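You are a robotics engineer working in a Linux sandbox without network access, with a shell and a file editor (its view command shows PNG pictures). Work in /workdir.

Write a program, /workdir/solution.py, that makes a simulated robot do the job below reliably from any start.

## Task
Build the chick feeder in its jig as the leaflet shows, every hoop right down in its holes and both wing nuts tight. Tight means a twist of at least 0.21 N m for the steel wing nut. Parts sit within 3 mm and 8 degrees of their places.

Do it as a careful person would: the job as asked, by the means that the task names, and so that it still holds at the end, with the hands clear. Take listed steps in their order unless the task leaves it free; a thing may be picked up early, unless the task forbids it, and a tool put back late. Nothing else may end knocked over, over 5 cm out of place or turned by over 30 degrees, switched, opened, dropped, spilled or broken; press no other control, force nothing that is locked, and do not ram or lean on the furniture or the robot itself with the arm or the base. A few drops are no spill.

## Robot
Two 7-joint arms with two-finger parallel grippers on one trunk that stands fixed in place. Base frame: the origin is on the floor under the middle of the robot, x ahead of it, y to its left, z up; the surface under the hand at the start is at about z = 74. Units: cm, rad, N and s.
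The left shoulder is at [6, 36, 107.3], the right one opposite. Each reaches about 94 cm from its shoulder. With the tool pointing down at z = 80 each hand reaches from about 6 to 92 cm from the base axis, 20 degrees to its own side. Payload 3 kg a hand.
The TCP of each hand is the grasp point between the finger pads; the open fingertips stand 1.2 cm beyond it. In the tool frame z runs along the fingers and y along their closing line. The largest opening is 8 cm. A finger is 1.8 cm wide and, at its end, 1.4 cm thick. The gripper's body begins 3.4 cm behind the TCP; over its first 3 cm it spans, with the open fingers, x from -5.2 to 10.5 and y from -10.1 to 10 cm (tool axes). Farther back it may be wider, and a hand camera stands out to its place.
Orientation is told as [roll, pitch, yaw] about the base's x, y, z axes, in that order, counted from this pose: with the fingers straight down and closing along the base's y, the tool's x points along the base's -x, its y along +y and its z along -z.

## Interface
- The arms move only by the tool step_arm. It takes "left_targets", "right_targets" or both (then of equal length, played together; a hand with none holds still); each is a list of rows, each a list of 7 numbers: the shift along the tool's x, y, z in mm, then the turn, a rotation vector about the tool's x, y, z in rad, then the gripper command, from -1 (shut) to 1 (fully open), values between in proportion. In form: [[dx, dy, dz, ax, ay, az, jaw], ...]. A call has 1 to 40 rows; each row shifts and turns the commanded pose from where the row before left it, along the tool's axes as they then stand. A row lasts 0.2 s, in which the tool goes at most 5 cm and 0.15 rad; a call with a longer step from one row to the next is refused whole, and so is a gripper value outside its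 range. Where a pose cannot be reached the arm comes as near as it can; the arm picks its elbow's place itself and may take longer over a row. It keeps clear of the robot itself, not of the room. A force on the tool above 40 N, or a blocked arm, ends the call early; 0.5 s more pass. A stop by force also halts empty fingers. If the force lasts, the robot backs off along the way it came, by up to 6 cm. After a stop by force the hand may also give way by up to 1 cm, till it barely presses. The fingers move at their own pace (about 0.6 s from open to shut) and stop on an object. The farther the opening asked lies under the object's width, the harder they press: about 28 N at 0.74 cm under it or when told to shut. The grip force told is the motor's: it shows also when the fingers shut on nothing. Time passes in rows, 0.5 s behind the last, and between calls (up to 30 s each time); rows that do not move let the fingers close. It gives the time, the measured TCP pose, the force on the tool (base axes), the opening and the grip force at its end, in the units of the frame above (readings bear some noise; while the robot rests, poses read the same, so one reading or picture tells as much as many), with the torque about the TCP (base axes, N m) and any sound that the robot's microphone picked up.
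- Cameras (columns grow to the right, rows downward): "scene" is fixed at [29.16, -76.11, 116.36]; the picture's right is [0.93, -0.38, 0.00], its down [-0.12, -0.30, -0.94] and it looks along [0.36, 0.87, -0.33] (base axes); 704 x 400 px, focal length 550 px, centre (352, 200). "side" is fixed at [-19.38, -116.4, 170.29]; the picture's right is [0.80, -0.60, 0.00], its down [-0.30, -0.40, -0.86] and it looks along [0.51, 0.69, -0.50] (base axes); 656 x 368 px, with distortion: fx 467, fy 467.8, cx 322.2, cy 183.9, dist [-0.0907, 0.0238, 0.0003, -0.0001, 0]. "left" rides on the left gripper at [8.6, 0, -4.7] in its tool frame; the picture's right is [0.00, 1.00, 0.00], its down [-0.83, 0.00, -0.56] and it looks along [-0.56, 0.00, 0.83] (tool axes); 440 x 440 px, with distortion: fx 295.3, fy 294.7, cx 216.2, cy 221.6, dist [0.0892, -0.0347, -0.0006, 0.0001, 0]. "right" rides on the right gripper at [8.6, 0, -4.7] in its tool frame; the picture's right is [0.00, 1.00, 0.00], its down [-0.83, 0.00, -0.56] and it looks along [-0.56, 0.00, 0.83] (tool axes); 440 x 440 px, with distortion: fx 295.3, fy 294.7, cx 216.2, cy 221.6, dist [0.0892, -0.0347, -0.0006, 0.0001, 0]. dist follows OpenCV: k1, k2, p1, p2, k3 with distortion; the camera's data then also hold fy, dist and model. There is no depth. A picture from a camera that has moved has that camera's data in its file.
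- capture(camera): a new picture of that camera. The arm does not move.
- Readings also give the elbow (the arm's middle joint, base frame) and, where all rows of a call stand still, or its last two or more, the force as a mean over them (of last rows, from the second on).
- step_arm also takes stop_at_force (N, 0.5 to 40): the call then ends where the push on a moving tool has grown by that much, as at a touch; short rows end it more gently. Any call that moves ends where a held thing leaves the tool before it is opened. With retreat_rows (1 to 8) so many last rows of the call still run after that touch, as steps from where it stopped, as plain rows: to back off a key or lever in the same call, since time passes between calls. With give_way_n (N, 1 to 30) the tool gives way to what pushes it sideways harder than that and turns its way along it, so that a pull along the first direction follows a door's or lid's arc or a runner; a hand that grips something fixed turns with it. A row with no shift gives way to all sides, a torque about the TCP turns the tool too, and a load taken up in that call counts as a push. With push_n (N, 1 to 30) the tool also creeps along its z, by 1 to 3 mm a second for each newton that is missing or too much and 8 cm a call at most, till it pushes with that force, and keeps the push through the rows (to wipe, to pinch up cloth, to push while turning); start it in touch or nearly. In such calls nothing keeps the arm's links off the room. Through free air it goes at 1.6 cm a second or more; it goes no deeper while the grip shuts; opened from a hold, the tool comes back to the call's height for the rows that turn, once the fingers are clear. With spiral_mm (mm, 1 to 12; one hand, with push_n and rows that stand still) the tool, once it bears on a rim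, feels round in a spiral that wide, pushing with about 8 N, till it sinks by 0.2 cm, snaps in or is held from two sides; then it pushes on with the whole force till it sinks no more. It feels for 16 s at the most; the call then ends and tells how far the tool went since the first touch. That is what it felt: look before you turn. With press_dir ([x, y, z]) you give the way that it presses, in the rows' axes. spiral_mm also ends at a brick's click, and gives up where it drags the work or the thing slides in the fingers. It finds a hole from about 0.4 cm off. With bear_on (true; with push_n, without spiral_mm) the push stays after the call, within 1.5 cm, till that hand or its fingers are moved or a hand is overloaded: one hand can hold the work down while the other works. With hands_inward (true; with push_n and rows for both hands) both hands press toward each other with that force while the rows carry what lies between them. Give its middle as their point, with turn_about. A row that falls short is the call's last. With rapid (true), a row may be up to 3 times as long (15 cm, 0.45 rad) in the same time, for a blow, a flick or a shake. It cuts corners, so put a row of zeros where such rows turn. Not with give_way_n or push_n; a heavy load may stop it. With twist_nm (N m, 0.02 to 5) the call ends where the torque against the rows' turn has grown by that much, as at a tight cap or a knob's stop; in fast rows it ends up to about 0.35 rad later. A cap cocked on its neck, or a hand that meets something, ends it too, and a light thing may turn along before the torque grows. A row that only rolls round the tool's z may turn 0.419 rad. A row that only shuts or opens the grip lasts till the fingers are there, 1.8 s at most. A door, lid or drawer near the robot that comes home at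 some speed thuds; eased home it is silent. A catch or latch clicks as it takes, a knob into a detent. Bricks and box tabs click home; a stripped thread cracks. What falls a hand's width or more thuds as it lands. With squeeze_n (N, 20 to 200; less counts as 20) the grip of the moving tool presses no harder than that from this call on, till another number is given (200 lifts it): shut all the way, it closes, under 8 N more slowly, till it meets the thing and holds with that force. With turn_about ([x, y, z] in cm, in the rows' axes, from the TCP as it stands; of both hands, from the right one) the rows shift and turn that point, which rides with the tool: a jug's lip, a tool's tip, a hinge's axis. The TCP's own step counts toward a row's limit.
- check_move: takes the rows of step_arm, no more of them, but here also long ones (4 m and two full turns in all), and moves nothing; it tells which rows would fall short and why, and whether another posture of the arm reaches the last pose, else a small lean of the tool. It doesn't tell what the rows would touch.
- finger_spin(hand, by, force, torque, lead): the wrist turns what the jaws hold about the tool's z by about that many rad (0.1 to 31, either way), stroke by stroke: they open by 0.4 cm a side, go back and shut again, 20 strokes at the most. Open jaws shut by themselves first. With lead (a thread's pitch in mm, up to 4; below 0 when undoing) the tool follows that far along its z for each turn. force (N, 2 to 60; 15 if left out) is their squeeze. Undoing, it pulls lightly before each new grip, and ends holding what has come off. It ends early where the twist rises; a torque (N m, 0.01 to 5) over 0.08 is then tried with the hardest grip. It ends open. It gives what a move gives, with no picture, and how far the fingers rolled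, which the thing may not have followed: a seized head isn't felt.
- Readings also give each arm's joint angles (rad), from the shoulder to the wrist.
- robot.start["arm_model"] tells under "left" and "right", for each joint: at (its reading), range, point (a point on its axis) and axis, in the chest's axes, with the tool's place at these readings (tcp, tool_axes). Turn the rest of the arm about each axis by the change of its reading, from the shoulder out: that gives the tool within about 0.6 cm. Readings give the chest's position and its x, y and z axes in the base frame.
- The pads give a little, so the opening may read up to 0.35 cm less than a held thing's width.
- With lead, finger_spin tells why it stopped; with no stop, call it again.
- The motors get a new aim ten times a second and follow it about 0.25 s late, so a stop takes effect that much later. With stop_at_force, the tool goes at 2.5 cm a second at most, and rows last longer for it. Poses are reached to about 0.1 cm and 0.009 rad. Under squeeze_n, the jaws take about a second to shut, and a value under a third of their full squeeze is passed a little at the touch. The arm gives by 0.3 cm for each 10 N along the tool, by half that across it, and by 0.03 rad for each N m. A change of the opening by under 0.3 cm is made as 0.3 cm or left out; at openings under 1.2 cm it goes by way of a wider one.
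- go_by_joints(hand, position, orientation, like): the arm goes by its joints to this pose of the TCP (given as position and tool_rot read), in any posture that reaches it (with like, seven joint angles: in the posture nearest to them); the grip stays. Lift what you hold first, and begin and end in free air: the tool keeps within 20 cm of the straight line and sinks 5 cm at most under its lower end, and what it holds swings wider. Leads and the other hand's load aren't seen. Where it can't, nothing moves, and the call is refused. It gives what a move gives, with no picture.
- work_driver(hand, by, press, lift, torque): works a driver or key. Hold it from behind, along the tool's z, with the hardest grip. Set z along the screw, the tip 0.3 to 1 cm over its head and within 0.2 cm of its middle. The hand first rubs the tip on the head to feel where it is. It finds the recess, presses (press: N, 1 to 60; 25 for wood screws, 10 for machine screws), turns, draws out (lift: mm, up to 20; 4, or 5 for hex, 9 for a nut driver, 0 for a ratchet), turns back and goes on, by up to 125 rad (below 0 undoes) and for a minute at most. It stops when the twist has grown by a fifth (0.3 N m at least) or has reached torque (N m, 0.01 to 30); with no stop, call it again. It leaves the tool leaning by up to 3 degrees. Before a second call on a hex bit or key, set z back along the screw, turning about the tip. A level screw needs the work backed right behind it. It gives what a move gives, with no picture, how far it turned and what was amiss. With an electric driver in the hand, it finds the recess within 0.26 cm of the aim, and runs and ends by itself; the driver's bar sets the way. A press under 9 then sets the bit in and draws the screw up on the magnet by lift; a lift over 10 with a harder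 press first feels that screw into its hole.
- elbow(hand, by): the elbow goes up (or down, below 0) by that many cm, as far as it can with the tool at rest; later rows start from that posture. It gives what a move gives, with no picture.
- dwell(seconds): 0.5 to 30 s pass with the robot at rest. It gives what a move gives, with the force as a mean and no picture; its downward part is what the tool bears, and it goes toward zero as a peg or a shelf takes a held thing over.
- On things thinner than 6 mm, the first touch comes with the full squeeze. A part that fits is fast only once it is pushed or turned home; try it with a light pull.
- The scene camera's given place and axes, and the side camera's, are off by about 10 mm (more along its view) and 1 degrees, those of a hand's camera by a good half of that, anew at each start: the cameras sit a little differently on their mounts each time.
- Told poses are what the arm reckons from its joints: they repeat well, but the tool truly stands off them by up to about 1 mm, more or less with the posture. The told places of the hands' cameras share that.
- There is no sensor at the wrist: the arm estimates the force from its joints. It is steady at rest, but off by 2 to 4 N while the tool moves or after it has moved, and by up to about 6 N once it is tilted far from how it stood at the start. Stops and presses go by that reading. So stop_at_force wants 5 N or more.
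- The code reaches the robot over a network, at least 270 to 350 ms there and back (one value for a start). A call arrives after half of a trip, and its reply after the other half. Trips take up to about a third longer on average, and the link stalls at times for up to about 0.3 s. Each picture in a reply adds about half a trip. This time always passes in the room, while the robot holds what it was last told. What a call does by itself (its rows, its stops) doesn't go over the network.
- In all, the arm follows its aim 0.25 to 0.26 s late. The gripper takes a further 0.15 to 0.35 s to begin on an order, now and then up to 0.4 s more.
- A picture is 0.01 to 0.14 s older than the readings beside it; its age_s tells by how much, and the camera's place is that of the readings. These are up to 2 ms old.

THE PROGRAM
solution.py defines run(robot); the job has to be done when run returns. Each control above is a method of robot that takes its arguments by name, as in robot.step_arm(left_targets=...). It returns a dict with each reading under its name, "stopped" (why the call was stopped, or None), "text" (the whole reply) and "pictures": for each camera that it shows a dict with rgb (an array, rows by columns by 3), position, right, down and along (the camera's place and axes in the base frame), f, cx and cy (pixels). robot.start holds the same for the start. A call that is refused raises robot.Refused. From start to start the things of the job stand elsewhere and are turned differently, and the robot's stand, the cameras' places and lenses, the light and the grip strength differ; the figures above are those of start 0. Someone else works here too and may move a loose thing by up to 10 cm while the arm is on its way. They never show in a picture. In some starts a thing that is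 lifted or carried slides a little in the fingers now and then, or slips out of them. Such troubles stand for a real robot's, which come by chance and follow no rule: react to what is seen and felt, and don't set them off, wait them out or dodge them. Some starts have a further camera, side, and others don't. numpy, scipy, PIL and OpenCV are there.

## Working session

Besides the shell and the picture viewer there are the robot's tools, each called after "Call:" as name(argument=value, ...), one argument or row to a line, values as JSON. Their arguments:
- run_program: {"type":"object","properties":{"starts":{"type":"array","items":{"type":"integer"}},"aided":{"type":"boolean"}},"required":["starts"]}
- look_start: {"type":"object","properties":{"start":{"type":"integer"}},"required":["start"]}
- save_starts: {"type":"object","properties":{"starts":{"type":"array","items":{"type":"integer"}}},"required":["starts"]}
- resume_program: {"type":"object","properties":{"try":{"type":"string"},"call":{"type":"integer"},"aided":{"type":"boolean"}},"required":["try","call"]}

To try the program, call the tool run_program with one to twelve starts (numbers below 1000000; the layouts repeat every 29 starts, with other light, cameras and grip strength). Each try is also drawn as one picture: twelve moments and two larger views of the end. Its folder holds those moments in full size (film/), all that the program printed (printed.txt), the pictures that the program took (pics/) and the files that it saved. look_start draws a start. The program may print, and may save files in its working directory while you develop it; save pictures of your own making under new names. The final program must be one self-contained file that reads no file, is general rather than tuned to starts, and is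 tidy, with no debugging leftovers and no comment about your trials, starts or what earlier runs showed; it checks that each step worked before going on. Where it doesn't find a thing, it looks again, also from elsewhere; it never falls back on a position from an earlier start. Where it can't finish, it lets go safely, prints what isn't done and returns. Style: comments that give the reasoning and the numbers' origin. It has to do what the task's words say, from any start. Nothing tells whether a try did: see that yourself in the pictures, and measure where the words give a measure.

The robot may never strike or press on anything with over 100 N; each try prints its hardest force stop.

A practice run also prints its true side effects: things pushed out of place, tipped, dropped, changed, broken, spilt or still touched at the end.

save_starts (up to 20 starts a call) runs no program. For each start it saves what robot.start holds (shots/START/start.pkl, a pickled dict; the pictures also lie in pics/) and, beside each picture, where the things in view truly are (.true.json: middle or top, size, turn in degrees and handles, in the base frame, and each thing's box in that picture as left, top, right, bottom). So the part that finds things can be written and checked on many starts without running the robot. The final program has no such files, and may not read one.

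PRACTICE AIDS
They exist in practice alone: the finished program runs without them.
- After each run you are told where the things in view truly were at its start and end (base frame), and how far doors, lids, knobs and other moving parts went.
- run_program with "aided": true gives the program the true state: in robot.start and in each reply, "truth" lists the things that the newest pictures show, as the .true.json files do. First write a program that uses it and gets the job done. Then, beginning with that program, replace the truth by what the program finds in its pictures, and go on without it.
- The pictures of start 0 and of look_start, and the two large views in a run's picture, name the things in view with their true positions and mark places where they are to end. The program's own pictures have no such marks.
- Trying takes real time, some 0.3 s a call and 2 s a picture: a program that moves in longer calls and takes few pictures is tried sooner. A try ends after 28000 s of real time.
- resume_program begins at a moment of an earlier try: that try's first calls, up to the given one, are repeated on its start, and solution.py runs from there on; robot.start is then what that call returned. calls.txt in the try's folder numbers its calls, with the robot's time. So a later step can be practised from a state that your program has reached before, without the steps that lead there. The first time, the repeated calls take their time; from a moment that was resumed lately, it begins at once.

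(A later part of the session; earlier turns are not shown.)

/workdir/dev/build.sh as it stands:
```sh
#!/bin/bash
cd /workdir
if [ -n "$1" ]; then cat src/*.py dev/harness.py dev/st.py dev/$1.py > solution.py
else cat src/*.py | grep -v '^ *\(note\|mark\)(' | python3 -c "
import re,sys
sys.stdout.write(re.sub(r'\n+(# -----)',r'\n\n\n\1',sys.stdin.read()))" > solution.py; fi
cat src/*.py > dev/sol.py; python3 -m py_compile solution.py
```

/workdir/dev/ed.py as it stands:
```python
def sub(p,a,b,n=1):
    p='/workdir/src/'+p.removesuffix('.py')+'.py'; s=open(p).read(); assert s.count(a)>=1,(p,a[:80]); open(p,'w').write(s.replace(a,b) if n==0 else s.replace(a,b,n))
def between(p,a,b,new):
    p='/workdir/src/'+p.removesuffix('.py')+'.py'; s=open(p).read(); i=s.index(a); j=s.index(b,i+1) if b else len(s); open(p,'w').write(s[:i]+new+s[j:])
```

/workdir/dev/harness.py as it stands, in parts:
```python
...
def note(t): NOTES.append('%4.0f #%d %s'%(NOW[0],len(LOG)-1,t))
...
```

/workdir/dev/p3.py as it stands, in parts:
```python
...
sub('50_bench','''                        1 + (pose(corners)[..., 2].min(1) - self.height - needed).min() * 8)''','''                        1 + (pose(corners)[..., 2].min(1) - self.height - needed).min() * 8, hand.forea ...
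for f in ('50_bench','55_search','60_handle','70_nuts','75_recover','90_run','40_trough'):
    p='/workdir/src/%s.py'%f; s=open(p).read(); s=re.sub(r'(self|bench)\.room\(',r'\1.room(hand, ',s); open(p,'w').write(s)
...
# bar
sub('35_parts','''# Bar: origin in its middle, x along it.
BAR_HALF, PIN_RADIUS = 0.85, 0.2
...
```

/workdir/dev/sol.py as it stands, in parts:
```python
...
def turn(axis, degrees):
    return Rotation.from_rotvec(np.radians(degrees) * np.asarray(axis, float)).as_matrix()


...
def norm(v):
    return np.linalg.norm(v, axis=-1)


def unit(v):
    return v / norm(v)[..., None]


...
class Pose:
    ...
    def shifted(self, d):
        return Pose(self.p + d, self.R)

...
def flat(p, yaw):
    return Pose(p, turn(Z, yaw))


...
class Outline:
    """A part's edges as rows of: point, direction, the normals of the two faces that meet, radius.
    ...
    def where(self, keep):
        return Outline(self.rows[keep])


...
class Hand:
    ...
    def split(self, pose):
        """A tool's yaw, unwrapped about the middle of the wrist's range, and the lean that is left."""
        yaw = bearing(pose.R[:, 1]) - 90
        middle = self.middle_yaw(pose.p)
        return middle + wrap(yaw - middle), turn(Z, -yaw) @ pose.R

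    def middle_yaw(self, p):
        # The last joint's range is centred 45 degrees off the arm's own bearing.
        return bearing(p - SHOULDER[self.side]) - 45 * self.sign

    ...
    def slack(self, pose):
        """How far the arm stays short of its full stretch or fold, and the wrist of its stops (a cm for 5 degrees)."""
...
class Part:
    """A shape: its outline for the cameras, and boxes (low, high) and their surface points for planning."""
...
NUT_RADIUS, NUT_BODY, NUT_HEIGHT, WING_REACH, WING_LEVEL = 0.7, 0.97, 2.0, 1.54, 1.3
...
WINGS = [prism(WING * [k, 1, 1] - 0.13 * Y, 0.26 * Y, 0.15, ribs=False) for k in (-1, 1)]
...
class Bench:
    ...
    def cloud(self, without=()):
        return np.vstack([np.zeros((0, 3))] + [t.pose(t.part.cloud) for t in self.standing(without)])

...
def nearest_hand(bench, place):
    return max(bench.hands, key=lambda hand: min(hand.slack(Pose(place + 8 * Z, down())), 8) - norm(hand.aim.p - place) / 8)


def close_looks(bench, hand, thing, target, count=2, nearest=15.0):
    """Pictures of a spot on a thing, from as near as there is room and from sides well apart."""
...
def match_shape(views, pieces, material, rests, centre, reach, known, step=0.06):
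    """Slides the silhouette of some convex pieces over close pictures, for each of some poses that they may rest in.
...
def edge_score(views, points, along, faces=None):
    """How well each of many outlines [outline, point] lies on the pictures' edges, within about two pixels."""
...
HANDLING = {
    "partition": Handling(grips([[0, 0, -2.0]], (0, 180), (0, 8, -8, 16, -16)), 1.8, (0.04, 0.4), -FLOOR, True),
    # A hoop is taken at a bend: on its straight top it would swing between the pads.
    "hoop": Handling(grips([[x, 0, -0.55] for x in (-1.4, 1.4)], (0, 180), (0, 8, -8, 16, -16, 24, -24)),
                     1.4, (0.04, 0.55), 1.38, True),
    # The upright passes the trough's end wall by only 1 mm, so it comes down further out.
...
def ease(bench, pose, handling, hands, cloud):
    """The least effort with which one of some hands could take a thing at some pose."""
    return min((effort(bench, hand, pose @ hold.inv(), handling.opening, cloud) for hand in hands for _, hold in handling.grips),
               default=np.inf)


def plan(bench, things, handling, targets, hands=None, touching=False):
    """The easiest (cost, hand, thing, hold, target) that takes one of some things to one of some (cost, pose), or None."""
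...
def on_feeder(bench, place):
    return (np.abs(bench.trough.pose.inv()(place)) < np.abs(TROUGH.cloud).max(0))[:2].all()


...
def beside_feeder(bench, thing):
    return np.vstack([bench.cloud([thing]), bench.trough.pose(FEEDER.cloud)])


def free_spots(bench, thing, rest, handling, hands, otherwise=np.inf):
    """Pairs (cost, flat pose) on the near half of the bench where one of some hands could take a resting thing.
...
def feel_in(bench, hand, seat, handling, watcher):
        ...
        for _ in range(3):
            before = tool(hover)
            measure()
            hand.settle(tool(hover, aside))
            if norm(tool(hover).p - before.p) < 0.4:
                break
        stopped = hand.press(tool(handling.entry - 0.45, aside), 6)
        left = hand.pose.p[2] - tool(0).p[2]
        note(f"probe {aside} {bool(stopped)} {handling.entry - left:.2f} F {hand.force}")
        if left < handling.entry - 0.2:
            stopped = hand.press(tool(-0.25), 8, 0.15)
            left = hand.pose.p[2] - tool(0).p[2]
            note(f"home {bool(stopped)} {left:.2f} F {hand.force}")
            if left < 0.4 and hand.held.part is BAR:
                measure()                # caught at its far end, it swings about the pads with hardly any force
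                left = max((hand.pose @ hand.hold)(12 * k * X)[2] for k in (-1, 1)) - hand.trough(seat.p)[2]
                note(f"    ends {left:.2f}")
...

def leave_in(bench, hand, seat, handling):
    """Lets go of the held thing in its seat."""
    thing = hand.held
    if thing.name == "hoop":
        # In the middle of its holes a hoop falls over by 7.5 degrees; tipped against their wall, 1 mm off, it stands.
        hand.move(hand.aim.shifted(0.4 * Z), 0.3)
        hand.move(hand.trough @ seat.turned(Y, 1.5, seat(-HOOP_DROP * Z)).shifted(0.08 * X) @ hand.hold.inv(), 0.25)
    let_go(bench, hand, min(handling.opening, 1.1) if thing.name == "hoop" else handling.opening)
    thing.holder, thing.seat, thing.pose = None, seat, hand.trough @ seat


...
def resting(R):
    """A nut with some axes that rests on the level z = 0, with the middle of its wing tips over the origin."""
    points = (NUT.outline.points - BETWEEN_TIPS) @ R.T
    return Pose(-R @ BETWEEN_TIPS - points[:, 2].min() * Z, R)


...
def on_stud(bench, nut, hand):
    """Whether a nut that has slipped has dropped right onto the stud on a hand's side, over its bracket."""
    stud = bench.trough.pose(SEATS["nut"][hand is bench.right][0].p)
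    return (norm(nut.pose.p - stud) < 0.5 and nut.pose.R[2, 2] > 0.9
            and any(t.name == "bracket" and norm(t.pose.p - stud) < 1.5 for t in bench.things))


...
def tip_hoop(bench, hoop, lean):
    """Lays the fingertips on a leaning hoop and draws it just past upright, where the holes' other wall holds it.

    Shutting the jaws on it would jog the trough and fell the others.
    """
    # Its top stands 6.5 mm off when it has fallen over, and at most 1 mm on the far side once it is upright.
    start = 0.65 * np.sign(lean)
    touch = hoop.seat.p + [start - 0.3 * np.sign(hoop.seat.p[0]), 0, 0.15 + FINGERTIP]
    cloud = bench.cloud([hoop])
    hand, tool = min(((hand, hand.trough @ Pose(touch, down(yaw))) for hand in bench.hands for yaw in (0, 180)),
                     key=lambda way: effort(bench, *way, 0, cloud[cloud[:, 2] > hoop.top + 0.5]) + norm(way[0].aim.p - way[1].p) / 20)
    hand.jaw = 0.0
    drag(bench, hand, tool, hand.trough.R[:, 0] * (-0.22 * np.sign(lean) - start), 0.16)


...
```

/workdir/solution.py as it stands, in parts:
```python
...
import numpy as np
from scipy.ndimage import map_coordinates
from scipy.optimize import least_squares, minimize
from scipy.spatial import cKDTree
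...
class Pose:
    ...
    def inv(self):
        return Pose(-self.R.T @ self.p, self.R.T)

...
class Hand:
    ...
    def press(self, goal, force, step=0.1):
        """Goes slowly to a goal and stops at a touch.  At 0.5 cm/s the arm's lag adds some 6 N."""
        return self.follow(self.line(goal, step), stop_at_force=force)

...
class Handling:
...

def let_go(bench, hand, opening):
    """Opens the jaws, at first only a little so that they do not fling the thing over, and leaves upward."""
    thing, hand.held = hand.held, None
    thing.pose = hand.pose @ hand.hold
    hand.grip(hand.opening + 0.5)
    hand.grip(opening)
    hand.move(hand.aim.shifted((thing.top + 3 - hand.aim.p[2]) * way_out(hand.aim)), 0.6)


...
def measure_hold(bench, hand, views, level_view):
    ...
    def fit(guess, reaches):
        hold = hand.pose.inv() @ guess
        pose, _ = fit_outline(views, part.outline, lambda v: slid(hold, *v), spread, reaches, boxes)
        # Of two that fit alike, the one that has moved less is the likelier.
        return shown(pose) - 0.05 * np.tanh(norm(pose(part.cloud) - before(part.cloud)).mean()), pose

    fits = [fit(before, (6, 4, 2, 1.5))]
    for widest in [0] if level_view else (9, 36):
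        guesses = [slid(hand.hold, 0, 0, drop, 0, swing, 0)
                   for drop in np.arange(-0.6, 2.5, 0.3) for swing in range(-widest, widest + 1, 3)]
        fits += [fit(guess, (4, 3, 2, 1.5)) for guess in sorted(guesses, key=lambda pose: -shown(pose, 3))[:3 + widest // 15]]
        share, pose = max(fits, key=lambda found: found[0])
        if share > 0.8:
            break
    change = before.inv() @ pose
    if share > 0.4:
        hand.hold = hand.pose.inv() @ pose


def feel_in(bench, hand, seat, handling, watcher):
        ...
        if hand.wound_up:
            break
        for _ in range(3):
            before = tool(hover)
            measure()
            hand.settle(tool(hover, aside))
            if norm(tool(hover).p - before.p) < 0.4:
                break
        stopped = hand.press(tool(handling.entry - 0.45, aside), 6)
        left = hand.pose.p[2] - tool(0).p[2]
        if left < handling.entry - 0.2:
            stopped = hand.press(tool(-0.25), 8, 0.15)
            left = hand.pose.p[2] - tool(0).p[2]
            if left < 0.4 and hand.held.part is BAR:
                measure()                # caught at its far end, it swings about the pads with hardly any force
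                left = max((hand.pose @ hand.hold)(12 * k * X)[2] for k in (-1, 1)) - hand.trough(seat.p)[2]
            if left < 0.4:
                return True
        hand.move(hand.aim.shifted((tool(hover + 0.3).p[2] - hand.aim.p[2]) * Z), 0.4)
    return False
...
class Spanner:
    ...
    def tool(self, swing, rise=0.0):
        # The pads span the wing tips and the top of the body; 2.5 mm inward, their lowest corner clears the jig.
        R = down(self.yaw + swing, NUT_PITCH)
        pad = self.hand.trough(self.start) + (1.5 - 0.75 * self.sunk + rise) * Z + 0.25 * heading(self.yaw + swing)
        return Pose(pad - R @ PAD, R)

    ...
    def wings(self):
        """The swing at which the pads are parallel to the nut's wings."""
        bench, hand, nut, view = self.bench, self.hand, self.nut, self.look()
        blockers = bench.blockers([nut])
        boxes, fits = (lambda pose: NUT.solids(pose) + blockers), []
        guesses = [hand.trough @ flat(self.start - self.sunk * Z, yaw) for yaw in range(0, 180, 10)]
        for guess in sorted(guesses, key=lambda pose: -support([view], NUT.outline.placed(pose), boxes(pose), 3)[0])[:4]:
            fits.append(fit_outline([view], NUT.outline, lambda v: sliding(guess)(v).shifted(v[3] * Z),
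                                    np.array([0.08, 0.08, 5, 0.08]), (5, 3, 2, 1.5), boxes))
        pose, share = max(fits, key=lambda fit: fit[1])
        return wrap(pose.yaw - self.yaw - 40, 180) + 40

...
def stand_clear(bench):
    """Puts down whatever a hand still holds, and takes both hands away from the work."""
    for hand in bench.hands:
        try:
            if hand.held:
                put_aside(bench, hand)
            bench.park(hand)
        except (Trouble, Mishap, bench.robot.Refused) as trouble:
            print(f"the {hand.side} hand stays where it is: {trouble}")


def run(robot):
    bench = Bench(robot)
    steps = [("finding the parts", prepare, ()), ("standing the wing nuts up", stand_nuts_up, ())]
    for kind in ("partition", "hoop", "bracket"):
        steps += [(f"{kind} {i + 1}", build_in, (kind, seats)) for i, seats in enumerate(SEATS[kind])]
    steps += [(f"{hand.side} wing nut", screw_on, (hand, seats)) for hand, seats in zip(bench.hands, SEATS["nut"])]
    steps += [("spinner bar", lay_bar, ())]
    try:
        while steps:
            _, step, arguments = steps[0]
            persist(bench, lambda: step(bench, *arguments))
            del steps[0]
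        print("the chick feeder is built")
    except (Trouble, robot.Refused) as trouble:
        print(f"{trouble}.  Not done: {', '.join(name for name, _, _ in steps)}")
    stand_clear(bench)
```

```bash
cd /workdir/dev && cat > p4.py <<'EOF'
from ed import *
sub('10_base','from scipy.ndimage import map_coordinates\n','')
sub('10_base','least_squares, minimize','least_squares')
sub('60_handle','def let_go(bench, hand, opening)','def let_go(hand, opening)')
sub('60_handle','let_go(bench, hand,','let_go(hand,',0)
sub('60_handle','''    change = before.inv() @ pose
    note(f"hold {hand.held.name} {share:.2f} {np.round(change.p, 2)} {np.round(Rotation.from_matrix(change.R).as_rotvec(degrees=True), 1)}")''',
'''    note(f"hold {hand.held.name} {share:.2f} {np.round((before.inv() @ pose).p, 2)} {np.round(Rotation.from_matrix(before.R.T @ pose.R).as_rotvec(degrees=True), 1)}")''')
sub('60_handle','stopped = hand.press(tool(handling.entry','hand.press(tool(handling.entry')
sub('60_handle','stopped = hand.press(tool(-0.25)','hand.press(tool(-0.25)')
sub('60_handle','{bool(stopped)}',"{bool(hand.reply['stopped'])}",0)
sub('70_nuts','pose, share = max(fits, key=lambda fit: fit[1])\n        note(f"wings','pose, _ = max(fits, key=lambda fit: fit[1])\n        note(f"wings')
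sub('90_run','''    except (Trouble, robot.Refused) as trouble:
        print(f"{trouble}.  Not done''','''    except Exception as trouble:         # whatever it is, the hands still have to let go safely
        note(__import__("traceback").format_exc())
        print(f"{trouble}.  Not done''')
sub('90_run','except (Trouble, Mishap, bench.robot.Refused) as trouble:','except (Trouble, Mishap, bench.robot.Refused) as trouble:')
EOF
python3 p4.py && cd .. && dev/build.sh && python3 dev/lint.py && awk 'length>130{print NR": "$0}' solution.py
```

```text
unused arg leave_in bench
2428 lines; over 130: [502, 507, 636, 686, 1308, 1310, 1407, 1527, 1621, 1661, 1663, 1882, 1913, 1933, 1964, 2191, 2194, 2214, 2240, 2370]
502:         return min(71.9 - span, span - 21.3, (33 - raised) / 5, (160 - abs(self.split(pose)[0] - self.middle_yaw(pose.p))) / 5, beside)
507:         return next((near for near in (pose.shifted(share * way) for share in np.linspace(0, 1, 31)) if self.slack(near) > 1.3), pose)
636: NUT = Part(Outline(*(wing.where(np.abs(wing.points[:, 0]) + wing.points[:, 2].clip(NUT_BODY) > NUT_RADIUS + NUT_BODY) for wing in WINGS),
686:              ([-1.1, half + 0.4, -1.3], [1.1, half + 1.85, -0.6], 0.15), ([-1.1, half + 0.6, -3.4], [1.1, half + 2.5, -1.3], 0.15)]
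1308:         merit = edge_score(wiped, np.linspace(segments[:, 0], segments[:, 1], 16, axis=1), unit(ways)[:, None]) * norm(ways) ** 0.5
1310:             if len(chosen) < 60 and all(min(norm(segment - other).max(), norm(segment[::-1] - other).max()) > 0.5 for other in chosen):
1407:                         + [grip_at(np.array([UPRIGHT, 0, SLOT_BOTTOM - 1]), yaw, pitch, 1.5) for yaw in (90, -90) for pitch in (10, -10, 20, -20)],
1527:     around = max((pose for pose in (tool.shifted(aside * tool.R[:, 1]) for aside in np.arange(-1.6, 1.65, 0.1)) if off(pose) < 0.6),
1621:             targets.append((ease(bench, bar.pose.shifted(way), HANDLING["bar"], bench.hands, cloud) + norm(way) / 4, bar.pose.shifted(way)))
1661:     for bracket in sorted((t for t in bench.things if t.name == "bracket" and t.seat is None and t is not thing), key=lambda t: gap(t.pose)):
1663:             targets = [(cost, spot @ rest) for cost, spot in free_spots(bench, bracket, rest, handling, bench.hands) if gap(spot @ rest) > 20]
1882: STANDING, LYING, *ASKEW = [resting(turn(X, tilt) @ turn(Z, spin)) for tilt, spin in ((0, 0), (90, 0), (90, 19), (90, -19), (117, 0))]
1913:         for share, guess in match_shape(views, pieces, "steel", [flat(level * Z, yaw) @ rest for yaw in yaws], nut.middle, 3.0, others)[:2]:
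1933:         if merit < (0.6 if on_feeder(bench, pose.p) else 0.7):   # there its edges are fainter, and nothing mimics them beyond 0.52
1964:         if on_stud(bench, nut, hand) or upright and ease(bench, nut.pose, HANDLING["nut"], [hand], beside_feeder(bench, nut)) < 2.5:
2191:                  Handling(all_round([[UPRIGHT, 0, z] for z in (3, 5.5, 8, 9.8)] + [[-1.5, 0, 0.1], [0.9, 0, 0.1]], Y), 6.0, (3.6, 4.3))],
2194:                        for grip in all_round([x * X + k * 0.3 * up for x in (-6, -2, 2, 6) for k in (-1, 1)], closing)], 3.4, (1.3, 2.5))],
2214:     choices = [(plan(bench, [thing], handling, sorted(targets, key=lambda target: target[0])), handling) for handling in handlings]
2240:             close = close_looks(bench, nearest_hand(bench, middle), thing, middle, 3, 19 if thing.name in ("partition", "hoop") else 24)
2370:                      key=lambda way: effort(bench, *way, 0, cloud[cloud[:, 2] > hoop.top + 0.5]) + norm(way[0].aim.p - way[1].p) / 20)
```

```bash
cd /workdir/dev && cat > p5.py <<'EOF'
from ed import *
sub('60_handle','def leave_in(bench, hand, seat','def leave_in(hand, seat')
sub('60_handle','leave_in(bench, hand,','leave_in(hand,',0)
sub('30_hand','''        return min(71.9 - span, span - 21.3, (33 - raised) / 5, (160 - abs(self.split(pose)[0] - self.middle_yaw(pose.p))) / 5, beside)''',
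'''        rolled = abs(self.split(pose)[0] - self.middle_yaw(pose.p))
        return min(71.9 - span, span - 21.3, (33 - raised) / 5, (160 - rolled) / 5, beside)''')
sub('30_hand','''        return next((near for near in (pose.shifted(share * way) for share in np.linspace(0, 1, 31)) if self.slack(near) > 1.3), pose)''',
'''        drawn = (pose.shifted(share * way) for share in np.linspace(0, 1, 31))
        return next((near for near in drawn if self.slack(near) > 1.3), pose)''')
sub('35_parts','''NUT = Part(Outline(*(wing.where(np.abs(wing.points[:, 0]) + wing.points[:, 2].clip(NUT_BODY) > NUT_RADIUS + NUT_BODY) for wing in WINGS),''',
'''NUT = Part(Outline(*(wing.where(np.abs(wing.points[:, 0]) + wing.points[:, 2].clip(NUT_BODY) > NUT_RADIUS + NUT_BODY)
                     for wing in WINGS),''')
sub('35_parts','''0.15), ([-1.1, half + 0.6, -3.4]''','''0.15),
             ([-1.1, half + 0.6, -3.4]''')
sub('57_lost','''        merit = edge_score(wiped, np.linspace(segments[:, 0], segments[:, 1], 16, axis=1), unit(ways)[:, None]) * norm(ways) ** 0.5''',
'''        points = np.linspace(segments[:, 0], segments[:, 1], 16, axis=1)
        merit = edge_score(wiped, points, unit(ways)[:, None]) * norm(ways) ** 0.5''')
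sub('57_lost','''all(min(norm(segment - other).max(), norm(segment[::-1] - other).max()) > 0.5 for other in chosen):''',
'''all(norm(segment[::k] - other).max() > 0.5 for other in chosen for k in (1, -1)):''')
sub('60_handle','''yaw, pitch, 1.5) for yaw in (90, -90) for pitch in (10, -10, 20, -20)],''','''yaw, pitch, 1.5)
                           for yaw in (90, -90) for pitch in (10, -10, 20, -20)],''')
sub('60_handle','''    around = max((pose for pose in (tool.shifted(aside * tool.R[:, 1]) for aside in np.arange(-1.6, 1.65, 0.1)) if off(pose) < 0.6),''',
'''    shifted = (tool.shifted(aside * tool.R[:, 1]) for aside in np.arange(-1.6, 1.65, 0.1))
    around = max((pose for pose in shifted if off(pose) < 0.6),''')
sub('60_handle','''            targets.append((ease(bench, bar.pose.shifted(way), HANDLING["bar"], bench.hands, cloud) + norm(way) / 4, bar.pose.shifted(way)))''',
'''            pose = bar.pose.shifted(way)
            targets.append((ease(bench, pose, HANDLING["bar"], bench.hands, cloud) + norm(way) / 4, pose))''')
sub('60_handle','''    for bracket in sorted((t for t in bench.things if t.name == "bracket" and t.seat is None and t is not thing), key=lambda t: gap(t.pose)):
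        if gap(bracket.pose) < 17:
            targets = [(cost, spot @ rest) for cost, spot in free_spots(bench, bracket, rest, handling, bench.hands) if gap(spot @ rest) > 20]
            choice = plan(bench, [bracket], handling, targets)
''','''    brackets = [t for t in bench.things if t.name == "bracket" and t.seat is None and t is not thing]
    for bracket in sorted(brackets, key=lambda t: gap(t.pose)):
        if gap(bracket.pose) < 17:
            spots = free_spots(bench, bracket, rest, handling, bench.hands)
            choice = plan(bench, [bracket], handling, [(cost, spot @ rest) for cost, spot in spots if gap(spot @ rest) > 20])
''')
sub('70_nuts','''STANDING, LYING, *ASKEW = [resting(turn(X, tilt) @ turn(Z, spin)) for''','''STANDING, LYING, *ASKEW = [resting(turn(X, tilt) @ turn(Z, spin))
                           for''')
sub('70_nuts','''        for share, guess in match_shape(views, pieces, "steel", [flat(level * Z, yaw) @ rest for yaw in yaws], nut.middle, 3.0, others)[:2]:''',
'''        rests = [flat(level * Z, yaw) @ rest for yaw in yaws]
        for share, guess in match_shape(views, pieces, "steel", rests, nut.middle, 3.0, others)[:2]:''')
sub('70_nuts','''        if merit < (0.6 if on_feeder(bench, pose.p) else 0.7):   # there its edges are fainter, and nothing mimics them beyond 0.52''',
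'''        if merit < (0.6 if on_feeder(bench, pose.p) else 0.7):   # on steel its edges are fainter''')
sub('70_nuts','''        if on_stud(bench, nut, hand) or upright and ease(bench, nut.pose, HANDLING["nut"], [hand], beside_feeder(bench, nut)) < 2.5:
            return True''','''        handy = upright and ease(bench, nut.pose, HANDLING["nut"], [hand], beside_feeder(bench, nut)) < 2.5
        if handy or on_stud(bench, nut, hand):
            return True''')
sub('75_recover','''(3, 5.5, 8, 9.8)] + [[-1.5, 0, 0.1], [0.9, 0, 0.1]], Y), 6.0, (3.6, 4.3))],''','''(3, 5.5, 8, 9.8)]
                                    + [[x, 0, 0.1] for x in (-1.5, 0.9)], Y), 6.0, (3.6, 4.3))],''')
sub('75_recover','''for k in (-1, 1)], closing)], 3.4, (1.3, 2.5))],''','''for k in (-1, 1)], closing)],
                      3.4, (1.3, 2.5))],''')
sub('75_recover','''    choices = [(plan(bench, [thing], handling, sorted(targets, key=lambda target: target[0])), handling) for handling in handlings]''',
'''    targets.sort(key=lambda target: target[0])
    choices = [(plan(bench, [thing], handling, targets), handling) for handling in handlings]''')
sub('75_recover','''            close = close_looks(bench, nearest_hand(bench, middle), thing, middle, 3, 19 if thing.name in ("partition", "hoop") else 24)''',
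'''            distance = 19 if thing.name in ("partition", "hoop") else 24
            close = close_looks(bench, nearest_hand(bench, middle), thing, middle, 3, distance)''')
sub('90_run','''    cloud = bench.cloud([hoop])
    hand, tool''','''    cloud = bench.cloud([hoop])
    higher = cloud[cloud[:, 2] > hoop.top + 0.5]
    hand, tool''')
sub('90_run','cloud[cloud[:, 2] > hoop.top + 0.5]) + norm','higher) + norm')
EOF
python3 p5.py && cd .. && dev/build.sh && python3 dev/lint.py
```

```text
2445 lines; over 130: []
```

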